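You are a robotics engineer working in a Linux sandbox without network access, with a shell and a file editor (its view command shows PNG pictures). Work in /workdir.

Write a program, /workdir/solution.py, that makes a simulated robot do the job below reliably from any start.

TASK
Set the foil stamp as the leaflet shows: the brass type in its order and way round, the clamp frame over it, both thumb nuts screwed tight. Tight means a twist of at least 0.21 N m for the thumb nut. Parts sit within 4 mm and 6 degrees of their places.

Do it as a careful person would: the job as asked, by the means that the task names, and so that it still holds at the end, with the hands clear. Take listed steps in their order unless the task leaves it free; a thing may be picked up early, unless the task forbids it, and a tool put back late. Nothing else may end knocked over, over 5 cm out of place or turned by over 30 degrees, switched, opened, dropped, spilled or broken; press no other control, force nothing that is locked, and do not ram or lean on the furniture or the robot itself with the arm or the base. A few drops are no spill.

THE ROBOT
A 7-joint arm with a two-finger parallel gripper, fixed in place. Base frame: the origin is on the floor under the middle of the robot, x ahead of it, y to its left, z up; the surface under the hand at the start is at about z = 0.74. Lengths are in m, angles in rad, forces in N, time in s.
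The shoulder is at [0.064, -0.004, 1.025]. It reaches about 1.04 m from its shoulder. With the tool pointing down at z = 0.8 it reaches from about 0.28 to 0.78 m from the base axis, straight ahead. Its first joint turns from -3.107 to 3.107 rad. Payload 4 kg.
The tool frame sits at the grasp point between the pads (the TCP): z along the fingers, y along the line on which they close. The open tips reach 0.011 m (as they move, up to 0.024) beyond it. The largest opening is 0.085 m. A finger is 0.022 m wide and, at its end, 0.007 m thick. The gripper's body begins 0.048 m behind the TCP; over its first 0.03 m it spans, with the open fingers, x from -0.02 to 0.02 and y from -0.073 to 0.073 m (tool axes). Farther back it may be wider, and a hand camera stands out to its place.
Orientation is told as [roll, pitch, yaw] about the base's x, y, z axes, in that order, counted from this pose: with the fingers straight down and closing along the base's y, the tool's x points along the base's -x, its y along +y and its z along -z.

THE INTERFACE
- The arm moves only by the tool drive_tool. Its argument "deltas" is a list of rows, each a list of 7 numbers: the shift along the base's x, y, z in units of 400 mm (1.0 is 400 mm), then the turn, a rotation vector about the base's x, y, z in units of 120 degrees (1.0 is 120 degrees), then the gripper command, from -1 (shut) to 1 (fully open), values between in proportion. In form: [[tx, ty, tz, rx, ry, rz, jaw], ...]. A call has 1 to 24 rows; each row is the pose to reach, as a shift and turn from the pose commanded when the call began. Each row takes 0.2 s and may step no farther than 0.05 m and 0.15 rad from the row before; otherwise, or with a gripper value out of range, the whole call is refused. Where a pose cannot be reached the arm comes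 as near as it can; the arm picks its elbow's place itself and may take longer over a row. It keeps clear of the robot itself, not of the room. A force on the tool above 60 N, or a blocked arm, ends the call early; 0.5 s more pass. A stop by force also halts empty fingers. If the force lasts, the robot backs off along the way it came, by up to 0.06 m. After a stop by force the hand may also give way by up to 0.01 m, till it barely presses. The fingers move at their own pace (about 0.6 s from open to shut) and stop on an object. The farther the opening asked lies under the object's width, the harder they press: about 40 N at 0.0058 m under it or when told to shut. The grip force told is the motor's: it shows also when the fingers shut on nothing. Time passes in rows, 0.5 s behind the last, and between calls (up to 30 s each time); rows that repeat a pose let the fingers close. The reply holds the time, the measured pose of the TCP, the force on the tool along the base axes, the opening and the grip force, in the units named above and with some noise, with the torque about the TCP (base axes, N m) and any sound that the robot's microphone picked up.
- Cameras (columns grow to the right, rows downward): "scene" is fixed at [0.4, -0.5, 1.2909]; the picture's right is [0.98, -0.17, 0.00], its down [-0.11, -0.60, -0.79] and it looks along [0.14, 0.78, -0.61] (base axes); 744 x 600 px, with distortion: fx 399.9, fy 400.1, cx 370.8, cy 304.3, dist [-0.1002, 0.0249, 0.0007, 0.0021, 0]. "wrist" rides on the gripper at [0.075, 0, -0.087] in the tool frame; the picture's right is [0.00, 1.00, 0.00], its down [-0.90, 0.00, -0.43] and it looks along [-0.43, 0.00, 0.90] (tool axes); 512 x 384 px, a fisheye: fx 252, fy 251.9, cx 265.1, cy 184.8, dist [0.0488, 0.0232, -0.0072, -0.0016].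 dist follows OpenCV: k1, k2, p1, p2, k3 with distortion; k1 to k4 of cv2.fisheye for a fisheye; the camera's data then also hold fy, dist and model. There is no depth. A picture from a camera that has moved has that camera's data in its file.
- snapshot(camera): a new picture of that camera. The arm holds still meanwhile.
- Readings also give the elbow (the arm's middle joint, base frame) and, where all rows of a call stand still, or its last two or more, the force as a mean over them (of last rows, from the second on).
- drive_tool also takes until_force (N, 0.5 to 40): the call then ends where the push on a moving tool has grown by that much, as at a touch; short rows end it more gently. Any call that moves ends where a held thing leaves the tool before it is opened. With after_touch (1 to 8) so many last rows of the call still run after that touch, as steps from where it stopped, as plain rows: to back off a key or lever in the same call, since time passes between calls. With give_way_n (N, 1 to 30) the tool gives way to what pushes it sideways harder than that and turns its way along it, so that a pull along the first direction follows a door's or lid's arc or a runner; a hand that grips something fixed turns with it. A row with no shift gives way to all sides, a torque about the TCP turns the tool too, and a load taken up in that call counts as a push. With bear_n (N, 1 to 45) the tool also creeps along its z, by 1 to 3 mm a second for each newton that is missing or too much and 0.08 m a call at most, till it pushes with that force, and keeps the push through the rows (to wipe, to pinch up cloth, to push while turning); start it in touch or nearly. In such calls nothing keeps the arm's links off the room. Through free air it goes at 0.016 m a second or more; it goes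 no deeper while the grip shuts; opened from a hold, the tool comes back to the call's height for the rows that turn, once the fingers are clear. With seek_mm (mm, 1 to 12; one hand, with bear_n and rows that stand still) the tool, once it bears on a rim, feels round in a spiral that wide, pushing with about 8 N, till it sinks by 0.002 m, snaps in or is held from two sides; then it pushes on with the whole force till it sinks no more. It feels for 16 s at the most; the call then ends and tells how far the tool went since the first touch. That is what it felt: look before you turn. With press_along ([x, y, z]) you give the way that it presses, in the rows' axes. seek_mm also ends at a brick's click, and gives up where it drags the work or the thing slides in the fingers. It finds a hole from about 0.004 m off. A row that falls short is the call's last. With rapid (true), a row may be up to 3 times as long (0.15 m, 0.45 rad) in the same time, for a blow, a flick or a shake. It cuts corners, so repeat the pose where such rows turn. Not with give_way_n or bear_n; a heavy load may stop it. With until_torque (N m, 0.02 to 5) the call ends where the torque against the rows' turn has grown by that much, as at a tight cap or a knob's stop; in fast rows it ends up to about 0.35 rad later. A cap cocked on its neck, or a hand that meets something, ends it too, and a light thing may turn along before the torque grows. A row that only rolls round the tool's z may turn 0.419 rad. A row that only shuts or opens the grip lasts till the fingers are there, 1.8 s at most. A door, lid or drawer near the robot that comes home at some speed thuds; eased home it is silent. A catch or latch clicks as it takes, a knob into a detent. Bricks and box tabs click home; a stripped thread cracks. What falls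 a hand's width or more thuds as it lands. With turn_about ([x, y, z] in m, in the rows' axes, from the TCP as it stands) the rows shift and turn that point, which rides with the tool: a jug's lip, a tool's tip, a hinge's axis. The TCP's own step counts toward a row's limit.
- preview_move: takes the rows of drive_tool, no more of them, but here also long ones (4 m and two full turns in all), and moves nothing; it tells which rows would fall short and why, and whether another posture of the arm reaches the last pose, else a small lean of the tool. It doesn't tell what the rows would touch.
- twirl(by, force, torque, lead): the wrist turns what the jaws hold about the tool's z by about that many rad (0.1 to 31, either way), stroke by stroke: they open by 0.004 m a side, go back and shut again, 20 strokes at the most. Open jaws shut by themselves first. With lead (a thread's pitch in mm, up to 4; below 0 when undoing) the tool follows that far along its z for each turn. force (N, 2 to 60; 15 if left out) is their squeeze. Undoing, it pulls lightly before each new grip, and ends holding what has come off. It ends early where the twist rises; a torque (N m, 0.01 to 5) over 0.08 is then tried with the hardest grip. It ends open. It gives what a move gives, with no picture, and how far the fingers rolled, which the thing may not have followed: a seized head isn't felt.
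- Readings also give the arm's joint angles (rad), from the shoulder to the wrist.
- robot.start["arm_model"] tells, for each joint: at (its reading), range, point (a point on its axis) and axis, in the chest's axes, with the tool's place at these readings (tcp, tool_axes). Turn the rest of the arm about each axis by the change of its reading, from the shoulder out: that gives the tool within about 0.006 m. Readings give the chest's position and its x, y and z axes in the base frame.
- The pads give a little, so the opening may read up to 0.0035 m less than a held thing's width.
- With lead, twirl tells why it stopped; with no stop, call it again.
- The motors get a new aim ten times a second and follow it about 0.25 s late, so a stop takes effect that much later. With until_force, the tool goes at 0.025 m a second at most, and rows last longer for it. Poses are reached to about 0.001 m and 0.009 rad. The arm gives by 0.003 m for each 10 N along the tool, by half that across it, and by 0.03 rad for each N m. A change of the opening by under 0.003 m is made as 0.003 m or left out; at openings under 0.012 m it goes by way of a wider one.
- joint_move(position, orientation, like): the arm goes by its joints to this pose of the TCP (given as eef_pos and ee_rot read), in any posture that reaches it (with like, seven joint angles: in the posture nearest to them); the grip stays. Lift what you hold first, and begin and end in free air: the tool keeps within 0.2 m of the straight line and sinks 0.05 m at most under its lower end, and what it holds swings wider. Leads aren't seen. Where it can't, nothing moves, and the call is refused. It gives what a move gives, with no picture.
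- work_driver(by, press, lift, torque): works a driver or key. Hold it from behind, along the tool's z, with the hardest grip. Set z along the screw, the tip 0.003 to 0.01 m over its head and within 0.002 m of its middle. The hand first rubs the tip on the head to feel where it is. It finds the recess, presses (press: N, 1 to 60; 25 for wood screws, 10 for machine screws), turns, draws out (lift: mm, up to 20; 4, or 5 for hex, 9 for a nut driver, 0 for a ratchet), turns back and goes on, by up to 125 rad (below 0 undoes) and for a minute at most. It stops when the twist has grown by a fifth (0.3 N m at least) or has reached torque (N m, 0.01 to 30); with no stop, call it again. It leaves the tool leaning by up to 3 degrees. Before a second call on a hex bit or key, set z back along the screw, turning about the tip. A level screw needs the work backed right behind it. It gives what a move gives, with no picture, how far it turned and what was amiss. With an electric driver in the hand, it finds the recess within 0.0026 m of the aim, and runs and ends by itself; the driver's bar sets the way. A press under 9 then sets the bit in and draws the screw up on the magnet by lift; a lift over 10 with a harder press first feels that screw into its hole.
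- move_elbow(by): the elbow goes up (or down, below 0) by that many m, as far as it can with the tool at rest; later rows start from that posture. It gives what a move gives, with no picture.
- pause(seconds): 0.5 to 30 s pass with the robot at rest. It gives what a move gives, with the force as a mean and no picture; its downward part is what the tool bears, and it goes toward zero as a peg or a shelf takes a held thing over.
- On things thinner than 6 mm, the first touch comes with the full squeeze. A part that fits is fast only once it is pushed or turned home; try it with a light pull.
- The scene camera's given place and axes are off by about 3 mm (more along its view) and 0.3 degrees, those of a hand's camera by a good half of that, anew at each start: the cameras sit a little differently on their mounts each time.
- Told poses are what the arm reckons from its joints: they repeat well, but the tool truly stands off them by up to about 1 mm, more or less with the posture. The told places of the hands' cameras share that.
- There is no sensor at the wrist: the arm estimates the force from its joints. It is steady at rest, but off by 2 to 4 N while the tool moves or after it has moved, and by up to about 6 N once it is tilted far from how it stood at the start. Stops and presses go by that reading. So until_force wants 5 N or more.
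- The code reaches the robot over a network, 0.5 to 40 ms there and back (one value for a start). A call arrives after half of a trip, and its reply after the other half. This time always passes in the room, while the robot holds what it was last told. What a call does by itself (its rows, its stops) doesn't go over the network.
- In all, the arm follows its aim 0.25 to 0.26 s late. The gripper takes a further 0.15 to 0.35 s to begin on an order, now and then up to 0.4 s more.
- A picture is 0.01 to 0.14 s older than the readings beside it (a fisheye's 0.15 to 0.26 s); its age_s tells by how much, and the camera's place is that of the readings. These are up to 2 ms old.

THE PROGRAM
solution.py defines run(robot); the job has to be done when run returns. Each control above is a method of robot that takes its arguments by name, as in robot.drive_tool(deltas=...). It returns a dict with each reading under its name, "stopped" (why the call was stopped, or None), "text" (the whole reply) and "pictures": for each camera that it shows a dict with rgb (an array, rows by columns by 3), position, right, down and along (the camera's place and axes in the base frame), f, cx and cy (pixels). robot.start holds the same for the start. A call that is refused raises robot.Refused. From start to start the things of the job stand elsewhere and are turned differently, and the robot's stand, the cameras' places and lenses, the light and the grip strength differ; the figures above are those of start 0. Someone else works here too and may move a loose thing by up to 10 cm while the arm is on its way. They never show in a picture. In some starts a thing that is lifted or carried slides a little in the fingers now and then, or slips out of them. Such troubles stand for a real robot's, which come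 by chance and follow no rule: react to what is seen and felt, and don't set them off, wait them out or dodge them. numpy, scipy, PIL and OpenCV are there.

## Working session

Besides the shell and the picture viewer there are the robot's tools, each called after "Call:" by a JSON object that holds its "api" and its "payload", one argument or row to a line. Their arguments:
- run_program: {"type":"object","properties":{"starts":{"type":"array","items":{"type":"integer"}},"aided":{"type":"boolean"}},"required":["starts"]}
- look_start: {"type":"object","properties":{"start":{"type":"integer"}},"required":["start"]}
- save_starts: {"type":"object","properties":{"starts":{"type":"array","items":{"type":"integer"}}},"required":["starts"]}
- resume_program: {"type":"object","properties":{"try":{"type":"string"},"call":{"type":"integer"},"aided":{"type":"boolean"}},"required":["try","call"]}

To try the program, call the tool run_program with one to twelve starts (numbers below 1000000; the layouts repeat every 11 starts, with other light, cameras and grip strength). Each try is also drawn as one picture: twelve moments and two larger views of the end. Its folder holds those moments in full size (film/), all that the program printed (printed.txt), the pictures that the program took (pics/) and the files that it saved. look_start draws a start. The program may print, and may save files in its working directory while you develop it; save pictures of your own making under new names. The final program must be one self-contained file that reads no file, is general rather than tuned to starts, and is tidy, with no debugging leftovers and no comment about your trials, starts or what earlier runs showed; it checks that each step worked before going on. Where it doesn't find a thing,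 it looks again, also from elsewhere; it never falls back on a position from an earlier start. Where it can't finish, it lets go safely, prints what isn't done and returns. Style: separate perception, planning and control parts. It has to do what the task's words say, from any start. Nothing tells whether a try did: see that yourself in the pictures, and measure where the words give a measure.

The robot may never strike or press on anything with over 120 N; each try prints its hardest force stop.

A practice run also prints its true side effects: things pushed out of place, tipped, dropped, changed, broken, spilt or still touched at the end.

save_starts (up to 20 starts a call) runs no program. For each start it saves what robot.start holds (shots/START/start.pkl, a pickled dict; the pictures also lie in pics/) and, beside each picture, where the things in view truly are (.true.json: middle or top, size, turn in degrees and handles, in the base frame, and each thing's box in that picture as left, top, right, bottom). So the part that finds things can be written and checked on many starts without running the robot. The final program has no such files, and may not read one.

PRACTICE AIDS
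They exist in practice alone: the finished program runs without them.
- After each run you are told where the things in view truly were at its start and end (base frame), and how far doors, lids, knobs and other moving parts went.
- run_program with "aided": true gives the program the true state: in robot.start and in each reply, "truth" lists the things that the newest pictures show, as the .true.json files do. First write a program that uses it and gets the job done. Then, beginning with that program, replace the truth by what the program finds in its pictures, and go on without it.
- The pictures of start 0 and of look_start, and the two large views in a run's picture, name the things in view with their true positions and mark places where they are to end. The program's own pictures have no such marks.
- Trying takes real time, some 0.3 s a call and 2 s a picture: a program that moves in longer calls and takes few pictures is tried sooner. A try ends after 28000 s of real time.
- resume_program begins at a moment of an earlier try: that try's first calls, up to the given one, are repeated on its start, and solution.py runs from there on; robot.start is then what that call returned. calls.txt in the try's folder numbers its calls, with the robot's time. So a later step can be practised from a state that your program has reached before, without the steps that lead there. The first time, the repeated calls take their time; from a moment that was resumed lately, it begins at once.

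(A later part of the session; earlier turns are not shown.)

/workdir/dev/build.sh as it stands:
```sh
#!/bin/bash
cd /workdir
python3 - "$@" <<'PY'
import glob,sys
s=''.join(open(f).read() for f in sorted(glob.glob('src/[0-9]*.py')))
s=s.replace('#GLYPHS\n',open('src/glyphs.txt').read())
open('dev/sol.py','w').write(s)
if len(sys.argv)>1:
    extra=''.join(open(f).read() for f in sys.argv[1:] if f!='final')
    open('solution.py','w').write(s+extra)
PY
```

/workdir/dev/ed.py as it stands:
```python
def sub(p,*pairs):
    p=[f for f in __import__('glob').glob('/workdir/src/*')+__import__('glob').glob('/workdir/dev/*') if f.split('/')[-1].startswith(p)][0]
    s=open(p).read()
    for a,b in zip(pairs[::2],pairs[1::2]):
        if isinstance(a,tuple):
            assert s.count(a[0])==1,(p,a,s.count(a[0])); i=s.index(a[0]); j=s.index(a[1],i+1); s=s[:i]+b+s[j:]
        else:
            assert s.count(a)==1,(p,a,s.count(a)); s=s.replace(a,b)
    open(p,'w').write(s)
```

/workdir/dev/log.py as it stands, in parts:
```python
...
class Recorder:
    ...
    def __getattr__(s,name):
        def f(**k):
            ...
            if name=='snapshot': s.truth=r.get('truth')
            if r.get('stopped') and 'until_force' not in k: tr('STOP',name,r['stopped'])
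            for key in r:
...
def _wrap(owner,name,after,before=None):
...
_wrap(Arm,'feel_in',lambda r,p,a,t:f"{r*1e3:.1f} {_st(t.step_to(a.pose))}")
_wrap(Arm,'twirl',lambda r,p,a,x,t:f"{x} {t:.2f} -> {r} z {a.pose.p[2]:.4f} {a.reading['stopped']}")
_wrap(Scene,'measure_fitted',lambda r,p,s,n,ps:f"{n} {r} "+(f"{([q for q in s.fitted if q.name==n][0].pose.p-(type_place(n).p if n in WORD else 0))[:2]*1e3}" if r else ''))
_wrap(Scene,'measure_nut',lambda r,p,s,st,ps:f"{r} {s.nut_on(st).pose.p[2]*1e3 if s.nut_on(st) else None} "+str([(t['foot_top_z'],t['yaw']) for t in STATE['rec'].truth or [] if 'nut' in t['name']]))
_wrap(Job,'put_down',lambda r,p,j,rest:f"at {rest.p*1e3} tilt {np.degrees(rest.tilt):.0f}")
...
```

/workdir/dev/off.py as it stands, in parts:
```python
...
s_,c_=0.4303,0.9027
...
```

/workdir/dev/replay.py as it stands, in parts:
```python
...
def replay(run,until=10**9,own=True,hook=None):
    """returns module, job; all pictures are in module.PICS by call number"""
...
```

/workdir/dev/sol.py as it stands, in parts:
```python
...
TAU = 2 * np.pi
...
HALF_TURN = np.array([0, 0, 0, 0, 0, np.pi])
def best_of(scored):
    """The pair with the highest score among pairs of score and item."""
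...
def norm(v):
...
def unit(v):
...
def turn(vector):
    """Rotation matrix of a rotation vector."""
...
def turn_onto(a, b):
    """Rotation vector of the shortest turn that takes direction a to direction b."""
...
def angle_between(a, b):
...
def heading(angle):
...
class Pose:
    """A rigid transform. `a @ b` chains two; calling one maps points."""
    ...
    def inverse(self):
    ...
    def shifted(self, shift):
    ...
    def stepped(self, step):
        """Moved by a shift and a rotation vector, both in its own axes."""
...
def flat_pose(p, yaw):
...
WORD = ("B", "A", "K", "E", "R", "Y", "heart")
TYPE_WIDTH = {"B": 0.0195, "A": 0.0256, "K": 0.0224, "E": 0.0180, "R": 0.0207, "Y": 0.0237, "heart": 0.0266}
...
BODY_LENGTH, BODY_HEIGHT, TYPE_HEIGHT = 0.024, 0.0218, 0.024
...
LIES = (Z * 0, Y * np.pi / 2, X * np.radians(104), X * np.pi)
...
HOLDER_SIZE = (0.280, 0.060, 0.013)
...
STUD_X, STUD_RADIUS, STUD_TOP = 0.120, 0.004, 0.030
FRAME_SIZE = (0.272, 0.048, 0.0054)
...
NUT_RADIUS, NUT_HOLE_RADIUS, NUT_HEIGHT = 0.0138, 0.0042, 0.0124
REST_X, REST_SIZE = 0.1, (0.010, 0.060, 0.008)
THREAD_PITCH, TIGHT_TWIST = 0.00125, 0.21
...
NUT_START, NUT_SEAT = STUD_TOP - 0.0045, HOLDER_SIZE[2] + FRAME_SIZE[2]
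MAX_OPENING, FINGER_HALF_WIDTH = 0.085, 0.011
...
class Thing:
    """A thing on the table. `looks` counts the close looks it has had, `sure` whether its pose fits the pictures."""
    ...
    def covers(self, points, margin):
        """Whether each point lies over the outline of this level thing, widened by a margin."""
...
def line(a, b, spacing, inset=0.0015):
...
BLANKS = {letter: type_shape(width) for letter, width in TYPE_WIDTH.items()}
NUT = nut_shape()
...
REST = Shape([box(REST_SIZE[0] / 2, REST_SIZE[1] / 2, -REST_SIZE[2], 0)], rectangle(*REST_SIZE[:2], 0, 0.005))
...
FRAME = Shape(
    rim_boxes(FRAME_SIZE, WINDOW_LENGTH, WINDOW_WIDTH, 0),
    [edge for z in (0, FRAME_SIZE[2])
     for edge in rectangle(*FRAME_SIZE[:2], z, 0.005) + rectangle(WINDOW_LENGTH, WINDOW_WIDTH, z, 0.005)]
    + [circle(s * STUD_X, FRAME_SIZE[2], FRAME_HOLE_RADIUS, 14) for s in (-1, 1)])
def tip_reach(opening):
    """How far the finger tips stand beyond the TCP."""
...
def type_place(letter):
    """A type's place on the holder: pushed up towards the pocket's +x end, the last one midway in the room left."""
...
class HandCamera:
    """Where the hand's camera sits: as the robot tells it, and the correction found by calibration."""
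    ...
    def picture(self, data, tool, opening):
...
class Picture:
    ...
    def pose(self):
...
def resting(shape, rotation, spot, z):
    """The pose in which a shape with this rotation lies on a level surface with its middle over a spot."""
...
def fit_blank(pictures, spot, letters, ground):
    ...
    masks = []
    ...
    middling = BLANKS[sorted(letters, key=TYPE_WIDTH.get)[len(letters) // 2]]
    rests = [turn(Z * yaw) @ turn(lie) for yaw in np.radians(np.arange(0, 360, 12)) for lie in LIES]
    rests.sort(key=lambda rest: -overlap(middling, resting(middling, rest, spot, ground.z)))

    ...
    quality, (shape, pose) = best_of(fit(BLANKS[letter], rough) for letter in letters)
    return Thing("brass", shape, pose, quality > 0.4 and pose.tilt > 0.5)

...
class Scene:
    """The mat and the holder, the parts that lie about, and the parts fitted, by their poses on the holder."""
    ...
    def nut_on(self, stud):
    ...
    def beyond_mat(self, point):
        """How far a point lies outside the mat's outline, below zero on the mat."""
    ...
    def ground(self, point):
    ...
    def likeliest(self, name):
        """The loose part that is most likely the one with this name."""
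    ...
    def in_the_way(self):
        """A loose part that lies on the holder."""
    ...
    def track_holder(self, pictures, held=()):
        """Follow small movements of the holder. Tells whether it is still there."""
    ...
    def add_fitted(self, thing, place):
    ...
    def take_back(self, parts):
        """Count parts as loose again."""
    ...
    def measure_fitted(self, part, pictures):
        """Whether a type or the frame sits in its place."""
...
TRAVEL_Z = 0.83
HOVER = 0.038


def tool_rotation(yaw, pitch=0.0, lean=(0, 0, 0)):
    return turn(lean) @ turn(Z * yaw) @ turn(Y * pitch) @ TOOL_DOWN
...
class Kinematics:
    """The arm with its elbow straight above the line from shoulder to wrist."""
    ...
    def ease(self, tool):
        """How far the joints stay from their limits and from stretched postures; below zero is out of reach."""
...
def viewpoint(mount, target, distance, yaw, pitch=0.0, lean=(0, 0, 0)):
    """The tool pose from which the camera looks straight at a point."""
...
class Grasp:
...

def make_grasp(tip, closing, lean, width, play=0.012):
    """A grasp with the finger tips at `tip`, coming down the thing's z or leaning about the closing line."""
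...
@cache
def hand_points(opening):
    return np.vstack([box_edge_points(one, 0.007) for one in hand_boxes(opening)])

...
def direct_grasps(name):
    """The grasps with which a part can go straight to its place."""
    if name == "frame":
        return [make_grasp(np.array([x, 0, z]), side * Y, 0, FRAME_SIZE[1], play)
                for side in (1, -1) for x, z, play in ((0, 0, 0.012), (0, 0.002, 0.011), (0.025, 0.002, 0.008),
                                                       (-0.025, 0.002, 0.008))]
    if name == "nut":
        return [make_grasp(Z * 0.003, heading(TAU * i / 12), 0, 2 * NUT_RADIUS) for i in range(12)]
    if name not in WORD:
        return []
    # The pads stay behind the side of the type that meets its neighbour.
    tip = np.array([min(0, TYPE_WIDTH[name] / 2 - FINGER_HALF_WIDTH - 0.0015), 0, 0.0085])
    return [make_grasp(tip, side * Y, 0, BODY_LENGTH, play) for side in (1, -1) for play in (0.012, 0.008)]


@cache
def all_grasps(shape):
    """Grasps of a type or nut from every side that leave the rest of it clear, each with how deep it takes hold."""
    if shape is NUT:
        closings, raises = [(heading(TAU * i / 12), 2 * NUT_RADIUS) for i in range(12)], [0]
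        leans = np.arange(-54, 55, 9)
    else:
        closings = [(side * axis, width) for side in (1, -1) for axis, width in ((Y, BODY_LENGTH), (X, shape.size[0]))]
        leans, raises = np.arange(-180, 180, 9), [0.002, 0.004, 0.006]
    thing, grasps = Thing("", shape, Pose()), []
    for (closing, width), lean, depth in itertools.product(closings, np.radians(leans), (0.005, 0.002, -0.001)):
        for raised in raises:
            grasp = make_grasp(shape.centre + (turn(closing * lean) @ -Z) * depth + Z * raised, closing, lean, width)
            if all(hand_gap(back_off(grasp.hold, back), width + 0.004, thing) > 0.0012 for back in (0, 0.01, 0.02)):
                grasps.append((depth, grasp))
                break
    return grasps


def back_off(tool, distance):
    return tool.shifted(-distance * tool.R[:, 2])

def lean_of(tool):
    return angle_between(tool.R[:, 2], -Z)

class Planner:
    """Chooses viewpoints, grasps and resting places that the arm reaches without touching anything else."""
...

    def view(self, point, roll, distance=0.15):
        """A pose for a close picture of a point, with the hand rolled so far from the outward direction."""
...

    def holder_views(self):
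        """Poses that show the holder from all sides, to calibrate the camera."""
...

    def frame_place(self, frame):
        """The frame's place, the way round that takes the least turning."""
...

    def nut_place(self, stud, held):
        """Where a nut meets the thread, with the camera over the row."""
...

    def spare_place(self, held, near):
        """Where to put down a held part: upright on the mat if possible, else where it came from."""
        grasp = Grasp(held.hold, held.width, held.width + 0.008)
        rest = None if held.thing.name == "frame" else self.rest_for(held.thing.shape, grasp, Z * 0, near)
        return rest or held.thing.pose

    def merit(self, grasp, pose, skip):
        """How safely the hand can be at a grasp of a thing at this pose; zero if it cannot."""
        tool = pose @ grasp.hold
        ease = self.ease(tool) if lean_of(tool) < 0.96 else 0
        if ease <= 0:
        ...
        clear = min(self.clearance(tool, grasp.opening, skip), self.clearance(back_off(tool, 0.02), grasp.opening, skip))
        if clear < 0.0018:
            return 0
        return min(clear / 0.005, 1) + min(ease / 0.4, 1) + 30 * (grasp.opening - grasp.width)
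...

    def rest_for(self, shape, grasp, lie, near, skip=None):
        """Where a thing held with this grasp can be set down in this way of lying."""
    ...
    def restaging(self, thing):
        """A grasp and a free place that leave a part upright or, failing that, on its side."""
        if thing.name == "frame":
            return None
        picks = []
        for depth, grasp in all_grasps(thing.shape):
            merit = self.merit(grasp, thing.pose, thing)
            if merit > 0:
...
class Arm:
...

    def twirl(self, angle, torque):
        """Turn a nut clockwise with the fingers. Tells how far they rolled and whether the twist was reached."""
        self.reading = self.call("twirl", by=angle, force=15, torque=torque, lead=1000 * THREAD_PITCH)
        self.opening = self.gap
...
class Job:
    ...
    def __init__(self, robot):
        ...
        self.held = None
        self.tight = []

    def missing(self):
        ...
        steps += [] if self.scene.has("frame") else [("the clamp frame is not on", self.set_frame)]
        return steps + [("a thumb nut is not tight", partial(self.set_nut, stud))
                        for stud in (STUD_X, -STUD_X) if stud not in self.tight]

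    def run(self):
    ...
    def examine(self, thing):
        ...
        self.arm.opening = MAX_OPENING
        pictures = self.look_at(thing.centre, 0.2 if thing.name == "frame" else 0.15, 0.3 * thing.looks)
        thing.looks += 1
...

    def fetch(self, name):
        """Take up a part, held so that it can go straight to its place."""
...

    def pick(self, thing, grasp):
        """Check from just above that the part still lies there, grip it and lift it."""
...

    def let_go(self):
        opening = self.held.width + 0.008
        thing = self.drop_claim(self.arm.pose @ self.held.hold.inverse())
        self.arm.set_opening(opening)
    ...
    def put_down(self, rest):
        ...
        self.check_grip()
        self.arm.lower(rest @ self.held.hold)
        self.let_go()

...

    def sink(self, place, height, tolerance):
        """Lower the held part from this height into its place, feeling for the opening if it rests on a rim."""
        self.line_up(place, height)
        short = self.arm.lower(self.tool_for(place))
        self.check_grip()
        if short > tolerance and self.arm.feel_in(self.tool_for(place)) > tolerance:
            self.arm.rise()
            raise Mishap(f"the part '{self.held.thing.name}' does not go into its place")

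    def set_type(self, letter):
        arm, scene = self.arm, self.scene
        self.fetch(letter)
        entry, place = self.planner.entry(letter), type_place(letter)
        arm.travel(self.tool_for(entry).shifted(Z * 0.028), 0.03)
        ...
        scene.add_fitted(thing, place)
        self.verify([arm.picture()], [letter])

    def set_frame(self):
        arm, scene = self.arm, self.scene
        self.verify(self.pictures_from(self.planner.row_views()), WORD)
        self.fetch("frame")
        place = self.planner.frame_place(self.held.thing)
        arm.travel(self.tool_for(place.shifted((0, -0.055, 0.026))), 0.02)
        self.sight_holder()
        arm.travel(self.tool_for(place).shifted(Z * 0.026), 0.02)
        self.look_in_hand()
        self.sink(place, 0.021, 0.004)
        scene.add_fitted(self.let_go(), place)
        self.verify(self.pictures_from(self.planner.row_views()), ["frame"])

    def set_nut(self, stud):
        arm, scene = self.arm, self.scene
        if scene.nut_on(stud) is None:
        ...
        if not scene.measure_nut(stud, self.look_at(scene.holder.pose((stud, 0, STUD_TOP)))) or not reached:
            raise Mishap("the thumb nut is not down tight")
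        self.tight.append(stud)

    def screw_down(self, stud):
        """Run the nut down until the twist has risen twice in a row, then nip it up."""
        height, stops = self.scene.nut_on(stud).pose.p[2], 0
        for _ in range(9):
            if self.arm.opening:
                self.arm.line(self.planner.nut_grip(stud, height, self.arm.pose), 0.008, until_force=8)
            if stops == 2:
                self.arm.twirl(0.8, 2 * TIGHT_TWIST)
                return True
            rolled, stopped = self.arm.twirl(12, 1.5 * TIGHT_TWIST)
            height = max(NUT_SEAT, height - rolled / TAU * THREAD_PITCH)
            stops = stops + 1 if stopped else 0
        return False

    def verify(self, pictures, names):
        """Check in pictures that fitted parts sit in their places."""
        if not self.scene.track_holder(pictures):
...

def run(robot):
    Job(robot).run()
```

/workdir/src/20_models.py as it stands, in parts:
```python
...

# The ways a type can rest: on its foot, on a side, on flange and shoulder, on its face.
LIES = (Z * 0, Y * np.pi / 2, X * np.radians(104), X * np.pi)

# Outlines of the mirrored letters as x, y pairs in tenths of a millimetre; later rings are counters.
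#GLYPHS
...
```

```bash
cd /workdir && cat > dev/e2.py <<'EOF'
from ed import sub
sub('40_',"quality > 0.4 and pose.tilt > 0.5","quality > 0.45 and pose.tilt > 0.5")
sub('50_',
('def make_grasp(','@cache\ndef hand_points'),
'''def make_grasp(tip, closing, along, width, play=0.012):
    """A grasp with the finger tips at `tip` and the fingers pointing `along`."""
    return Grasp(Pose(tip - along * tip_reach(width), np.c_[np.cross(closing, along), closing, along]), width, width + play)


''',
('    if name == "frame":\n        return [make_grasp','def back_off'),
'''    if name == "frame":
        choices = ((0, -0.002, 0.014), (0, 0.002, 0.011), (0.025, 0.002, 0.008), (-0.025, 0.002, 0.008))
        return [make_grasp(X * x + Z * z, side * Y, -Z, FRAME_SIZE[1], play) for side in (1, -1) for x, z, play in choices]
    if name == "nut":
        return [make_grasp(Z * 0.003, heading(TAU * i / 12), -Z, 2 * NUT_RADIUS) for i in range(12)]
    if name not in WORD:
        return []
    # The pads stay behind the side of the type that meets its neighbour.
    tip = np.array([min(0, TYPE_WIDTH[name] / 2 - FINGER_HALF_WIDTH - 0.0015), 0, 0.0085])
    return [make_grasp(tip, side * Y, -Z, BODY_LENGTH, play) for side in (1, -1) for play in (0.012, 0.008)]


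@cache
def all_grasps(shape):
    """Grasps of a type or nut from every side that leave the rest of it clear, each with how deep it takes hold."""
    if shape is NUT:
        closings, leans = [(heading(TAU * i / 12), -Z, 2 * NUT_RADIUS, [0]) for i in range(12)], range(-54, 55, 9)
    else:
        axes = ((Y, -Z, BODY_LENGTH, (0.002, 0.004, 0.0065)), (X, -Z, shape.size[0], [0.002]), (Z, X, TYPE_HEIGHT, [0.001]))
        closings, leans = [(side * axis, *rest) for side in (1, -1) for axis, *rest in axes], range(-180, 180, 9)
    thing, grasps = Thing("", shape, Pose()), []
    for (closing, way, width, raises), lean, depth in itertools.product(closings, leans, (0.005, 0.002, -0.001)):
        along = turn(closing * np.radians(lean)) @ way
        for raised in raises:
            grasp = make_grasp(shape.centre + along * depth + Z * raised, closing, along, width)
            if all(hand_gap(back_off(grasp.hold, back), width + 0.004, thing) > 0.0012 for back in (0, 0.01, 0.02)):
                grasps.append((depth, grasp))
                break
    return grasps


''',
('    def view(self, point, roll, distance=0.15):','    def holder_views'),
'''    def view(self, point, roll, distance):
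        """A pose for a close picture of a point, with the hand rolled about so far from the outward direction."""
        outward = self.kinematics.outward(point)
        for spin, far, lean in itertools.product((0, 0.4, -0.4, 0.8, -0.8), (0, 0.04), (0, 0.12, -0.12, 0.24, 0.36, 0.48)):
            tool = viewpoint(self.camera.mount, point, distance + far, np.arctan2(outward[1], outward[0]) + roll + spin,
                             lean=lean * np.cross(outward, Z))
            if self.ease(tool) > 0.08 and self.clearance(tool, MAX_OPENING) > 0.012:
                return tool
        return None

    def views(self, point, distance, skew, joints):
        """Poses for close pictures of a point from three sides, the nearest first."""
        rolls = np.array([0.5, 1.0, 1.5]) * np.pi + skew
        tools = [self.view(point, roll, distance) for roll in (rolls if joints[6] < 0 else rolls[::-1])]
        return [tool for tool in tools if tool is not None]

''',
('    def frame_place(self, frame):','    def nut_place'),
'''    def frame_place(self, held):
        """Where the frame is let go: where it or the finger tips meet the holder."""
        overhang = max(0, -held.hold(Z * tip_reach(held.width))[2])
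        return self.scene.holder.pose.inverse() @ nearest_way_round(
            self.scene.holder.pose @ Pose(Z * (HOLDER_SIZE[2] + overhang)), held.thing.pose)

''',
('    def spare_place','    def merit'),
'''    def spare_place(self, held, near):
        """Where to put down a held part: the frame on its rests, a small part upright on the mat if possible."""
        if held.thing.name == "frame":
            return nearest_way_round(self.scene.frame_home or held.thing.pose, held.thing.pose)
        grasp = Grasp(held.hold, held.width, held.width + 0.008)
        return self.rest_for(held.thing.shape, grasp, Z * 0, near) or held.thing.pose

''',
'''        if clear < 0.0018:
''','''        if clear < 0.0018 or self.clearance(tool, grasp.width, skip) < 0.0005:
''',
'''        if thing.name == "frame":
            return None
        picks = []
''','''        if thing.name == "frame":
            grasp = self.direct_grasp(thing)
            return grasp and (grasp, self.spare_place(grasp.taken(thing, Z * 0), thing.centre))
        picks = []
''',
'''def lean_of(tool):''','''def nearest_way_round(pose, like):
    """A pose of a thing that looks alike turned half round, the way round that takes the least turning."""
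    return pose if pose.R[:, 0] @ like.R[:, 0] > 0 else pose.stepped(HALF_TURN)


def lean_of(tool):''')
sub('80_',
"0.2 if thing.name == \"frame\" else 0.15, 0.3 * thing.looks)","0.2 if thing.name == \"frame\" else 0.15, 0.4 * np.sin(2 * thing.looks))",
('    def fetch(self, name):','    def pick('),
'''    def clear_holder(self):
        """Take off what lies loose on the holder."""
        for _ in range(24):
            thing = self.scene.in_the_way()
            if thing is None:
                return
            self.restage(thing)
        raise Mishap("a part lies in the way on the holder")

    def fetch(self, name):
        """Take up a part, held so that it can go straight to its place."""
        for _ in range(16):
            self.clear_holder()
            thing = self.scene.likeliest(name)
            if thing is None:
                self.search()
            elif not thing.sure:
                self.examine(thing)
            else:
                grasp = self.planner.direct_grasp(thing) if thing.name == name else None
                if grasp is None:
                    self.restage(thing)
                elif self.pick(thing, grasp):
                    return
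        raise Mishap(f"the part '{name}' was not found or not taken up")

''',
('    def sink(self','    def set_type'),
'''    def sink(self, place, height, tolerance):
        """Lower the held part from this height into its place, feeling for the opening if it rests on a rim."""
        self.line_up(place, height)
        if self.arm.lower(self.tool_for(place)) > tolerance:
            # It also stops short if it has slid down in the fingers.
            self.look_in_hand()
            target = self.tool_for(place)
            if self.arm.pose.p[2] - target.p[2] > tolerance and self.arm.feel_in(target) > tolerance:
                self.arm.rise()
                raise Mishap(f"the part '{self.held.thing.name}' does not go into its place")
        self.check_grip()

''',
('    def set_frame(self):','    def set_nut'),
'''    def set_frame(self):
        arm, scene = self.arm, self.scene
        self.clear_holder()
        self.verify(self.pictures_from(self.planner.row_views()), scene.fitted)
        self.fetch("frame")
        place = self.planner.frame_place(self.held)
        arm.travel(self.tool_for(place.shifted((0, -0.055, 0.026))), 0.02)
        self.sight_holder()
        arm.travel(self.tool_for(place).shifted(Z * 0.026), 0.02)
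        self.look_in_hand()
        self.sink(self.planner.frame_place(self.held), 0.021, 0.004)
        scene.add_fitted(self.let_go(), flat_pose(Z * HOLDER_SIZE[2], place.yaw))
        self.verify(self.pictures_from(self.planner.row_views()), scene.fitted[-1:])

''',
"self.verify([arm.picture()], [letter])","self.verify([arm.picture()], scene.fitted[-1:])",
('    def verify(self','def run(robot)'),
'''    def verify(self, pictures, parts):
        """Check that fitted parts sit in their places. If one does not, it and all fitted after it count as loose."""
        scene = self.scene
        if not scene.track_holder(pictures):
            raise Mishap("the holder is not where it was")
        for part in parts:
            if not scene.measure_fitted(part, pictures):
                if not scene.measure_fitted(part, self.look_at(scene.holder.pose(part.centre), 0.17)):
                    scene.take_back(scene.fitted[scene.fitted.index(part):])
                    raise Mishap(f"the part '{part.name}' does not sit in its place")


''')
sub('log.py',('''_wrap(Scene,'measure_fitted',''',"_wrap(Scene,'measure_nut'"),
'''_wrap(Scene,'measure_fitted',lambda r,p,s,n,ps:f"{n.name} {r} {(n.pose.p-(type_place(n.name).p if n.name in WORD else 0))[:2]*1e3}")
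''')
EOF
./py dev/e2.py && dev/build.sh && cat > dev/p3.py <<'EOF'
import pickle,numpy as np,time,sys
from sol import *
import off
np.set_printoptions(suppress=True,precision=2,linewidth=200)
start=pickle.load(open('runs/015_start5/log.pkl','rb'))[0][2]
kin=Kinematics(start); cam=HandCamera(); cam.mounts=[off.MOUNT]
from replay import replay
m,j=replay('runs/015_start5',until=43)
print(j.scene.mat.pose.p,j.scene.mat.pose.yaw,kin.shoulder)
sc=Scene(); sc.mat.pose=Pose(j.scene.mat.pose.p,j.scene.mat.pose.R); sc.holder.pose=flat_pose((.642,-.1,.748),-np.pi/2)
fr=Thing('frame',FRAME,flat_pose((.537,-.1,.756),-np.pi/2),True); sc.frame_rests=[Thing("rest", REST, fr.pose @ Pose(X * x)) for x in (-REST_X, REST_X)]
pl=Planner(kin,cam,sc); rng=np.random.default_rng(int(sys.argv[1]))
t=time.time(); print(len(all_grasps(BLANKS['B'])),time.time()-t)
import collections; res=collections.defaultdict(list)
for it in range(int(sys.argv[2])):
    L=WORD[rng.integers(7)]; k=rng.integers(4)
    p=np.array([rng.uniform(.36,.76),rng.uniform(-.5,.5),0])
    if norm(p)>.83 or sc.holder.covers(p,.04) or fr.covers(p,.04) or -.02<sc.beyond_mat(p)<.02: continue
    R=turn(Z*rng.uniform(0,TAU))@turn(LIES[k]*rng.choice([-1,1]))
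    th=Thing(L,BLANKS[L],resting(BLANKS[L],R,p,sc.ground(p).z),True); sc.loose=[fr,th]; n=0; t=time.time(); tm=0
    while n<5 and not (th.pose.tilt<.01 and pl.direct_grasp(th)):
        t=time.time(); plan=pl.restaging(th); tm=max(tm,time.time()-t)
        if plan is None: n=-n-1; break
        th.pose=plan[1]; n+=1
    res[k].append(n)
    if n<0 or n>3 or tm>8: print(L,k,p[:2],round(norm(p),3),'z',R[:,2],n,round(tm,1))
for k in sorted(res): print(k,collections.Counter(res[k]))
EOF
time ./py dev/p3.py 0 200
```

```text
[ 0.62 -0.1   0.75] -1.5678496815225953 [0.06 0.   1.02]
590 0.7671337127685547
Y 2 [0.73 0.32] 0.799 z [ 0.02 -0.97 -0.24] -1 0.9
K 3 [0.37 0.23] 0.438 z [-0.  0. -1.] -1 0.9
K 3 [0.45 0.12] 0.467 z [-0.  0. -1.] -1 0.2
A 3 [ 0.52 -0.3 ] 0.603 z [-0.  0. -1.] -1 0.2
R 3 [0.54 0.45] 0.703 z [ 0.  0. -1.] -1 0.1
heart 3 [ 0.73 -0.23] 0.766 z [-0.  0. -1.] -1 1.0
E 3 [0.39 0.34] 0.516 z [ 0. -0. -1.] -1 0.1
R 3 [0.53 0.33] 0.621 z [-0.  0. -1.] -1 0.1
B 3 [ 0.74 -0.37] 0.827 z [-0. -0. -1.] -1 0.0
A 2 [0.71 0.01] 0.713 z [ 0.8   0.54 -0.24] 5 0.6
A 3 [0.68 0.17] 0.705 z [-0. -0. -1.] -1 0.2
Y 2 [0.63 0.21] 0.664 z [-0.84  0.48 -0.24] -1 0.2
A 3 [ 0.57 -0.41] 0.702 z [-0. -0. -1.] -1 0.1
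B 2 [0.36 0.27] 0.454 z [-0.13 -0.96 -0.24] 5 0.2
R 3 [0.44 0.17] 0.468 z [-0.  0. -1.] -1 0.1
R 2 [0.6  0.46] 0.758 z [ 0.43 -0.87 -0.24] -1 0.1
E 2 [ 0.43 -0.11] 0.445 z [ 0.37 -0.9  -0.24] 5 0.7
E 2 [0.67 0.42] 0.785 z [ 0.7  -0.68 -0.24] 5 0.2
Y 3 [0.56 0.49] 0.74 z [-0.  0. -1.] -1 0.1
Y 3 [0.49 0.3 ] 0.572 z [ 0. -0. -1.] -1 0.1
B 3 [0.53 0.48] 0.715 z [ 0.  0. -1.] -1 0.1
E 2 [ 0.73 -0.02] 0.726 z [-0.73 -0.64 -0.24] 5 0.5
R 2 [ 0.4  -0.11] 0.412 z [-0.43  0.87 -0.24] -1 0.3
K 3 [0.63 0.32] 0.712 z [-0. -0. -1.] -1 0.1
E 2 [0.41 0.23] 0.469 z [ 0.95  0.18 -0.24] 5 0.2
R 3 [0.44 0.01] 0.44 z [ 0. -0. -1.] -1 0.3
K 3 [0.44 0.45] 0.624 z [-0.  0. -1.] -1 0.1
Y 3 [0.73 0.32] 0.794 z [ 0. -0. -1.] -1 0.1
E 2 [ 0.39 -0.07] 0.402 z [ 0.59  0.77 -0.24] -1 0.5
E 3 [0.47 0.33] 0.571 z [ 0. -0. -1.] -1 0.1
R 3 [0.65 0.48] 0.806 z [-0.  0. -1.] -1 0.0
R 3 [0.69 0.28] 0.748 z [ 0.  0. -1.] -1 0.1
B 2 [ 0.66 -0.39] 0.77 z [ 0.69 -0.69 -0.24] -1 0.1
E 2 [0.7  0.18] 0.72 z [-0.71 -0.66 -0.24] 5 0.4
R 2 [0.58 0.11] 0.589 z [ 0.62 -0.74 -0.24] 5 0.6
heart 1 [0.59 0.49] 0.761 z [ 0.9  -0.44  0.  ] 5 0.2
B 2 [0.57 0.33] 0.657 z [ 0.79 -0.56 -0.24] 5 0.2
E 2 [0.59 0.13] 0.601 z [-0.59 -0.77 -0.24] 5 0.5
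A 3 [ 0.41 -0.42] 0.589 z [ 0. -0. -1.] -1 0.1
E 1 [ 0.55 -0.28] 0.618 z [ 0.62 -0.79  0.  ] 5 0.5
A 3 [ 0.73 -0.08] 0.735 z [-0. -0. -1.] -1 0.2
K 2 [0.63 0.16] 0.646 z [-0.49  0.84 -0.24] -1 0.4
R 3 [0.68 0.09] 0.684 z [ 0. -0. -1.] -1 0.3
E 1 [0.49 0.39] 0.624 z [-0.1  1.   0. ] 5 0.2
R 2 [0.42 0.25] 0.486 z [ 0.85 -0.47 -0.24] 5 0.2
E 1 [ 0.69 -0.33] 0.763 z [ 0.6 -0.8  0. ] 5 0.5
heart 3 [ 0.36 -0.21] 0.419 z [-0. -0. -1.] -1 0.2
K 3 [0.39 0.28] 0.48 z [ 0.  0. -1.] -1 0.1
K 2 [0.53 0.46] 0.702 z [-0.25 -0.94 -0.24] 5 0.2
Y 3 [ 0.37 -0.43] 0.572 z [-0.  0. -1.] -1 0.1
R 3 [0.59 0.3 ] 0.66 z [-0. -0. -1.] -1 0.1
A 3 [0.53 0.48] 0.72 z [ 0.  0. -1.] -1 0.1
heart 2 [0.6  0.36] 0.698 z [ 0.2   0.95 -0.24] 5 0.2
Y 3 [0.74 0.22] 0.773 z [-0. -0. -1.] -1 0.1
K 3 [ 0.68 -0.38] 0.779 z [ 0. -0. -1.] -1 0.1
R 3 [ 0.51 -0.33] 0.609 z [ 0.  0. -1.] -1 0.3
R 3 [0.41 0.02] 0.413 z [-0. -0. -1.] -1 0.2
E 2 [ 0.62 -0.3 ] 0.687 z [ 0.21 -0.95 -0.24] 5 0.5
heart 3 [0.41 0.25] 0.483 z [-0. -0. -1.] -1 0.1
A 3 [ 0.44 -0.2 ] 0.484 z [ 0. -0. -1.] -1 0.2
heart 3 [ 0.74 -0.15] 0.751 z [-0. -0. -1.] -1 0.2
R 2 [ 0.51 -0.29] 0.585 z [ 0.52  0.82 -0.24] -1 0.5
0 Counter({0: 32, 1: 2})
1 Counter({1: 11, 2: 9, 3: 5, 5: 4})
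2 Counter({5: 14, 3: 9, -1: 8, 2: 2})
3 Counter({-1: 36})
real	1m13.875s
user	1m14.989s
sys	0m0.227s
```

```bash
cd /workdir && cat > dev/e3.py <<'EOF'
from ed import sub
sub('20_',('# The ways a type can rest','# Outlines of the mirrored'),
'''# The ways a type can rest, by the turns it takes to stand it up: foot; a side, or flange and shoulder; face.
LIES = ([Z * 0], [s * way for way in (Y * np.pi / 2, X * np.radians(104)) for s in (1, -1)], [X * np.pi])

''')
sub('40_','''    rests = [turn(Z * yaw) @ turn(lie) for yaw in np.radians(np.arange(0, 360, 12)) for lie in LIES]
''','''    rests = [turn(Z * TAU * i / 30) @ turn(lie) for i in range(30) for lies in LIES for lie in lies[::2]]
''')
sub('50_',
'''HOVER = 0.038
''','''HOVER = 0.038
MOST_LEAN = 0.96
PLAY = 0.012
''',
"width, play=0.012):","width, play=PLAY):",
"for play in (0.012, 0.008)]","for play in (PLAY, 0.008)]",
"if lean_of(tool) < 0.96 else 0","if lean_of(tool) < MOST_LEAN else 0",
'''class Planner:''','''def setting_down(grasp, lie):
    """The held thing's rotation when it is let go in a lie. It is left tipped a little if the hand has to lean far."""
    way = turn_onto(turn(lie) @ grasp.hold.R[:, 2], -Z)
    tipped = np.clip(norm(way) - 0.65, 0, 0.3)
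    return turn(unit(way) * tipped) @ turn(lie) if norm(way) - tipped < MOST_LEAN else None


@cache
def onward_grasps(shape, stage):
    """The grasps that take a lying type one turn nearer to standing."""
    return [grasp for depth, grasp in all_grasps(shape)
            if depth > 0 and any(setting_down(grasp, lie) is not None for lie in LIES[stage - 1])]


class Planner:''',
('        grasp = Grasp(held.hold, held.width, held.width + 0.008)','    def merit'),
'''        grasps = [(0, Grasp(held.hold, held.width, held.width + PLAY))]
        _, rest = self.best_rest(held.thing.shape, grasps, near) or (None, held.thing.pose)
        return rest

''',
('    def rest_for(','        if thing.name == "frame":\n            grasp = self.direct_grasp'),
'''    def rest_merit(self, shape, grasp, rest, lying, stage, skip):
        """How safely a thing can be let go at `rest` and, if it then does not stand, be taken up again from `lying`."""
        merit = self.merit(grasp, rest, skip)
        if merit > 0 and stage:
            return min(merit, max(self.merit(onward, lying, skip) for onward in onward_grasps(shape, stage)))
        return merit

    def best_rest(self, shape, scored_grasps, near, skip=None):
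        """One of the grasps and a free place that leave a thing upright or, failing that, nearest to it."""
        spots, yaws = self.free_spots(near, skip)[:12:3], [turn(Z * TAU * i / 12) for i in range(12)]
        for stage, lies in enumerate(LIES[:1] if shape is NUT else LIES):
            ways = [(score - lean_of(Pose(R=turn(lie) @ grasp.hold.R)) ** 2, grasp, lie)
                    for score, grasp in scored_grasps for lie in lies if setting_down(grasp, lie) is not None]
            for (_, grasp, lie), spot in itertools.product(sorted(ways, key=lambda way: -way[0])[:16], spots):
                rests = [[resting(shape, yaw @ rotation, spot, MAT_Z) for rotation in (setting_down(grasp, lie), turn(lie))]
                         for yaw in yaws]
                merit, rest = best_of((self.rest_merit(shape, grasp, *pair, stage, skip), pair[0]) for pair in rests)
                if merit > 0:
                    return grasp, rest
        return None

    def restaging(self, thing):
        """A grasp of a loose part and a better place for it."""
''',
('        picks = []\n','\n\n# ====') if 0 else '''        picks = []
        for depth, grasp in all_grasps(thing.shape):
            merit = self.merit(grasp, thing.pose, thing)
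            if merit > 0:
                picks.append((merit + 150 * depth - lean_of(thing.pose @ grasp.hold) ** 2, grasp))
        for lie in [Z * 0] if thing.shape is NUT else [Z * 0, Y * np.pi / 2, -Y * np.pi / 2]:
            picks.sort(key=lambda pick: lean_of(Pose(R=turn(lie) @ pick[1].hold.R)) ** 2 - pick[0])
            for _, grasp in picks:
                rest = self.rest_for(thing.shape, grasp, lie, thing.centre, thing)
                if rest is not None:
                    return grasp, rest
        return None
''','''        picks = []
        for depth, grasp in all_grasps(thing.shape):
            merit = self.merit(grasp, thing.pose, thing)
            if merit > 0:
                picks.append((merit + 150 * depth - lean_of(thing.pose @ grasp.hold) ** 2, grasp))
        return self.best_rest(thing.shape, picks, thing.centre, thing)
''')
sub('80_','''    def let_go(self):
        opening = self.held.width + 0.008
''','''    def let_go(self, play=0.008):
        opening = self.held.width + play
''','''        self.arm.lower(rest @ self.held.hold)
        self.let_go()''','''        self.arm.lower(rest @ self.held.hold)
        self.let_go(PLAY)''')
sub('p3.py',"LIES[k]*rng.choice([-1,1])","[Z*0,Y*np.pi/2,X*np.radians(104),X*np.pi][k]*rng.choice([-1,1])",
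"        th.pose=plan[1]; n+=1","""        r=plan[1]; lie=min((l for ls in LIES for l in ls),key=lambda l:angle_between(turn(l)[2],r.R[2]))
        Rn=turn(turn_onto(r.R@turn(lie)[2],Z))@r.R; Rn=turn(Z*rng.normal()*.04)@Rn
        th.pose=resting(th.shape,Rn,r(th.shape.centre),MAT_Z); n+=1; seq.append((lie.round(1).tolist(),round(np.degrees(l0)),round(np.degrees(lean_of(r@plan[0].hold))),plan[0].hold.R[:,1].round(1).tolist()))""",
"        if plan is None:","        l0=plan and lean_of(th.pose@plan[0].hold)\n        if plan is None:",
"n=0; t=time.time(); tm=0","n=0; t=time.time(); tm=0; seq=[]","n,round(tm,1))","n,round(tm,1),seq)")
EOF
./py dev/e3.py && dev/build.sh && time ./py dev/p3.py 0 200
```

```text
[ 0.62 -0.1   0.75] -1.5678496815225953 [0.06 0.   1.02]
590 0.782257080078125
B 1 [0.67 0.48] 0.822 z [0.84 0.54 0.  ] -1 0.1 []
0 Counter({0: 16, 1: 5})
1 Counter({1: 28, 2: 8, -1: 1})
2 Counter({1: 18, 2: 9})
3 Counter({2: 41})
real	1m24.752s
user	1m25.477s
sys	0m0.248s
```

```bash
cd /workdir && cat > dev/r3.py <<'EOF'
import pickle,sys
for run in sys.argv[1:]:
    log=pickle.load(open(f'runs/{run}/log.pkl','rb'))
    g=max(r.get('grasp_force',0) for n,k,r in log if not isinstance(r,str))
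    print(run,'grip',g)
    t=0
    for i,(n,k,r) in enumerate(log):
        if n=='twirl': print('  ',i,k['by'],round(k['torque'],2),r['fingers rolled'],r['stopped'],'dt %.0f'%(r['time']-t),r['eef_pos'][2],r['wrist_torque'], {x:r[x] for x in r if x not in('time','eef_pos','ee_rot','force','wrist_torque','finger_gap','grasp_force','joint angles','elbow','chest position','chest axes','text','pictures','truth','stopped','fingers rolled')})
        if not isinstance(r,str): t=r.get('time',t)
    last=[r for n,k,r in log if n=='twirl']
print(last[-2]['text'])
EOF
./py dev/r3.py 014_start2 014_start7 015_start0 015_start9 | cut -c1-250; cat runs/015_start9/printed.txt | tail -20
```

```text
014_start2 grip 34.5
   489 12 0.32 12.008 None dt 48 0.7984 [0.07, 0.27, -0.06] {'mean force': [1.15, -0.97, 0.61], 'strokes': 5}
   491 12 0.32 12.008 None dt 59 0.7941 [0.1, -0.17, -0.02] {'mean force': [-1.07, -1.68, -0.9], 'strokes': 6}
   493 12 0.32 12.008 None dt 48 0.7928 [0.08, -0.22, -0.1] {'mean force': [-0.65, -0.92, 1.73], 'strokes': 5}
   495 12 0.32 2.042 the twist at the wrist rose to the torque asked for dt 25 0.7916 [-0.01, -0.24, -0.14] {'mean force': [-1.21, -0.4, -0.13], 'strokes': 3}
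   497 12 0.32 0.035 the twist at the wrist rose to the torque asked for dt 12 0.7916 [-0.02, -0.14, 0.01] {'mean force': [-0.53, -0.87, 0.45], 'strokes': 2}
   499 0.8 0.42 0.017 the twist at the wrist rose to the torque asked for dt 11 0.7928 [0.32, -0.33, -0.13] {'mean force': [-1.58, -1.48, 0.11], 'strokes': 2}
   542 12 0.32 12.008 None dt 58 0.7972 [0.23, -0.26, -0.04] {'mean force': [-1.12, -1.63, -0.2], 'strokes': 5}
   544 12 0.32 12.008 None dt 59 0.7954 [-0.01, -0.2, 0.1] {'mean force': [-0.3, 0.5, 1.59], 'strokes': 6}
   546 12 0.32 12.008 None dt 59 0.7934 [-0.04, -0.01, -0.02] {'mean force': [-0.3, 0.17, 0.56], 'strokes': 6}
   548 12 0.32 2.164 the twist at the wrist rose to the torque asked for dt 18 0.7925 [0.2, -0.16, 0.01] {'mean force': [-0.79, -1.79, -0.1], 'strokes': 3}
   550 12 0.32 0.035 the twist at the wrist rose to the torque asked for dt 12 0.7915 [0.04, -0.08, -0.18] {'mean force': [-0.24, -0.03, -0.19], 'strokes': 2}
   552 0.8 0.42 0.803 None dt 15 0.7924 [0.02, -0.24, -0.03] {'mean force': [-1.6, -0.3, 0.16], 'strokes': 2}
014_start7 grip 40.4
   436 12 0.32 12.008 None dt 49 0.7971 [-0.24, -0.01, 0.07] {'mean force': [0.65, 1.5, -0.02], 'strokes': 5}
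   438 12 0.32 12.008 None dt 58 0.7966 [-0.14, -0.03, 0.1] {'mean force': [0.79, 0.76, -0.78], 'strokes': 6}
   440 12 0.32 12.008 None dt 49 0.7923 [-0.04, 0.02, 0.2] {'mean force': [0.9, -0.27, 1.3], 'strokes': 5}
   442 12 0.32 2.042 the twist at the wrist rose to the torque asked for dt 26 0.7928 [-0.03, 0.1, 0.21] {'mean force': [0.33, -0.02, -0.19], 'strokes': 3}
   444 12 0.32 0.017 the twist at the wrist rose to the torque asked for dt 11 0.792 [-0.22, -0.04, 0.13] {'mean force': [0.81, 1.24, -1.14], 'strokes': 2}
   446 0.8 0.42 0.017 the twist at the wrist rose to the torque asked for dt 12 0.7921 [-0.01, 0.27, 0.2] {'mean force': [1.91, 0.26, -0.09], 'strokes': 2}
   486 12 0.32 12.008 None dt 57 0.7966 [0.11, -0.34, 0.14] {'mean force': [-1.07, -0.31, -1.17], 'strokes': 5}
   488 12 0.32 12.008 None dt 58 0.7957 [0.19, 0.15, 0.16] {'mean force': [1.92, -1.09, 0.15], 'strokes': 6}
   490 12 0.32 12.008 None dt 59 0.7931 [-0.04, -0.03, 0.22] {'mean force': [0.06, -0.19, -0.42], 'strokes': 6}
   492 12 0.32 2.094 the twist at the wrist rose to the torque asked for dt 16 0.7921 [-0.24, 0.08, 0.18] {'mean force': [1.48, 1.93, -0.6], 'strokes': 3}
   494 12 0.32 0.017 the twist at the wrist rose to the torque asked for dt 12 0.7925 [-0.11, -0.19, 0.26] {'mean force': [-0.72, 0.55, -1.09], 'strokes': 2}
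   496 0.8 0.42 0.017 the twist at the wrist rose to the torque asked for dt 12 0.7915 [-0.02, 0.09, 0.16] {'mean force': [1.53, -0.45, -0.19], 'strokes': 2}
015_start0 grip 40.4
   535 12 0.32 12.008 None dt 48 0.7984 [-0.26, -0.28, -0.08] {'mean force': [-1.17, 2.15, 0.29], 'strokes': 5}
   537 12 0.32 12.008 None dt 59 0.7955 [-0.29, -0.23, -0.06] {'mean force': [-1.19, 1.44, 0.34], 'strokes': 6}
   539 12 0.32 12.008 None dt 49 0.7937 [-0.09, -0.12, -0.06] {'mean force': [-0.56, 0.77, 1.27], 'strokes': 5}
   541 12 0.32 1.641 the twist at the wrist rose to the torque asked for dt 26 0.7919 [-0.16, -0.37, -0.04] {'mean force': [-1.69, 0.5, -0.08], 'strokes': 3}
   543 12 0.32 0.035 the twist at the wrist rose to the torque asked for dt 12 0.7927 [-0.09, -0.28, 0.04] {'mean force': [-1.62, 0.97, 0.08], 'strokes': 2}
   545 0.8 0.42 0.454 the twist at the wrist rose to the torque asked for dt 14 0.7927 [-0.37, -0.03, 0.03] {'mean force': [-0.38, 1.65, 0.61], 'strokes': 2}
   588 12 0.32 12.008 None dt 58 0.7969 [-0.26, -0.05, -0.01] {'mean force': [-0.46, 0.77, 0.93], 'strokes': 5}
   590 12 0.32 12.008 None dt 59 0.795 [-0.09, -0.35, -0.01] {'mean force': [-1.23, 0.54, 0.14], 'strokes': 6}
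   592 12 0.32 12.008 None dt 59 0.7941 [0.07, 0.05, 0.03] {'mean force': [0.47, -0.24, 0.87], 'strokes': 6}
   594 12 0.32 1.972 the twist at the wrist rose to the torque asked for dt 16 0.792 [-0.18, -0.46, 0.03] {'mean force': [-2.55, 0.27, 0.69], 'strokes': 3}
   596 12 0.32 0.017 the twist at the wrist rose to the torque asked for dt 12 0.7922 [-0.08, 0.04, 0.01] {'mean force': [-0.53, 0.49, 1.13], 'strokes': 2}
   598 0.8 0.42 0.017 the twist at the wrist rose to the torque asked for dt 12 0.7928 [-0.19, -0.31, 0.02] {'mean force': [-1.32, 0.62, 0.61], 'strokes': 2}
015_start9 grip 27.7
   484 12 0.32 12.008 None dt 48 0.7987 [0.18, -0.13, 0.04] {'mean force': [-0.41, -0.21, 0.27], 'strokes': 5}
   486 12 0.32 12.008 None dt 59 0.7943 [0.29, -0.14, 0.08] {'mean force': [-0.53, -0.99, -0.17], 'strokes': 6}
   488 12 0.32 12.008 None dt 50 0.7926 [0.29, -0.13, 0.11] {'mean force': [-1.17, -1.64, 0.61], 'strokes': 5}
   490 12 0.32 1.728 the twist at the wrist rose to the torque asked for dt 25 0.7914 [0.0, -0.12, 0.0] {'mean force': [-0.78, 0.91, 0.2], 'strokes': 3}
   492 12 0.32 2.478 the twist at the wrist rose to the torque asked for dt 36 0.7933 [0.27, -0.13, -0.04] {'mean force': [-0.76, -0.83, 0.45], 'strokes': 5}
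   494 0.8 0.42 0.803 None dt 8 0.793 [0.26, 0.02, 0.0] {'mean force': [-0.06, -0.63, 0.45], 'strokes': 1}
   532 12 0.32 12.008 None dt 58 0.7969 [0.08, 0.04, 0.04] {'mean force': [0.31, 0.15, 1.67], 'strokes': 5}
   534 12 0.32 12.008 None dt 59 0.7952 [0.13, -0.18, 0.02] {'mean force': [-0.87, -0.12, -0.02], 'strokes': 6}
   536 12 0.32 12.008 None dt 59 0.7931 [0.37, -0.09, 0.01] {'mean force': [-0.78, -1.71, -0.69], 'strokes': 6}
   538 12 0.32 1.972 the twist at the wrist rose to the torque asked for dt 17 0.7929 [0.14, -0.1, 0.15] {'mean force': [-0.85, -0.13, -0.27], 'strokes': 3}
   540 12 0.32 8.901 the twist at the wrist rose to the torque asked for dt 70 0.7921 [0.19, -0.33, 0.07] {'mean force': [-1.48, -0.35, 1.18], 'strokes': 8}
   542 0.8 0.42 0.803 None dt 7 0.792 [0.22, -0.12, 0.16] {'mean force': [-1.42, -0.49, 0.75], 'strokes': 1}
time: 1212.1
eef_pos: [0.6929, 0.1697, 0.7921]
ee_rot: [-0.002, -0.01, 2.442]
force: [-1.4, -0.4, 1.2]
mean force: [-1.48, -0.35, 1.18]
wrist_torque: [0.19, -0.33, 0.07]
finger_gap: 0.0413
grasp_force: 0.1
joint angles: [0.311, 1.068, 0.145, 0.918, -0.148, 1.169, -0.883]
elbow: [0.4132, 0.108, 1.227]
chest position: [-0.0, -0.0001, 1.025]
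chest axes: [[1.0, 0.0, 0.0], [0.0, 1.0, 0.0], [0.0, 0.0, 1.0]]
fingers rolled: 8.901
strokes: 8
stopped: the twist at the wrist rose to the torque asked for
The stamp is set and both thumb nuts are tight.
```

```bash
cd /workdir && cat > dev/e4.py <<'EOF'
from ed import sub
sub('70_','''    def twirl(self, angle, torque):''','''    def twirl(self, angle, torque, squeeze=60):''',"force=15, torque","force=squeeze, torque")
sub('80_',('    def screw_down(self, stud):','    def verify(self'),
'''    def screw_down(self, stud):
        """Run the nut down, nip it up with the hardest grip, and tell whether it then stands the twist asked for."""
        arm, height = self.arm, self.scene.nut_on(stud).pose.p[2]
        for _ in range(6):
            if arm.opening:
                arm.line(self.planner.nut_grip(stud, height, arm.pose), 0.008, until_force=8)
            rolled, stopped = arm.twirl(13.5 if height > NUT_SEAT else 4, 1.1 * TIGHT_TWIST, squeeze=25)
            height = max(NUT_SEAT, height - rolled / TAU * THREAD_PITCH)
            if stopped or height == NUT_SEAT:
                arm.twirl(1, 2 * TIGHT_TWIST)
                rolled, stopped = arm.twirl(1, 1.1 * TIGHT_TWIST)
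                if stopped and rolled < 0.4:
                    return True
        return False

''',
'''        self.tight = []
''','''        self.open_studs = [STUD_X, -STUD_X]
''',
'''        return steps + [("a thumb nut is not tight", partial(self.set_nut, stud))
                        for stud in (STUD_X, -STUD_X) if stud not in self.tight]
''','''        return steps + [("a thumb nut is not tight", partial(self.set_nut, stud)) for stud in self.open_studs]
''',
'''            raise Mishap("the thumb nut is not down tight")
        self.tight.append(stud)
''','''            self.open_studs.reverse()
            raise Mishap("the thumb nut is not down tight")
        self.open_studs.remove(stud)
''')
sub('log.py','''lambda r,p,a,x,t:f"{x} {t:.2f} -> {r} z {a.pose.p[2]:.4f} {a.reading['stopped']}")''','''lambda r,p,a,x,t,**k:f"{x} {t:.2f} -> {r} strokes {a.reading['strokes']} z {a.pose.p[2]:.4f} {a.reading['stopped']}")''',
"and 'until_force' not in k:","and 'until_force' not in k and name!='twirl':")
EOF
./py dev/e4.py && dev/build.sh final dev/log.py && python3 -m pyflakes dev/sol.py
```

```text
python3.13: No module named pyflakes
```

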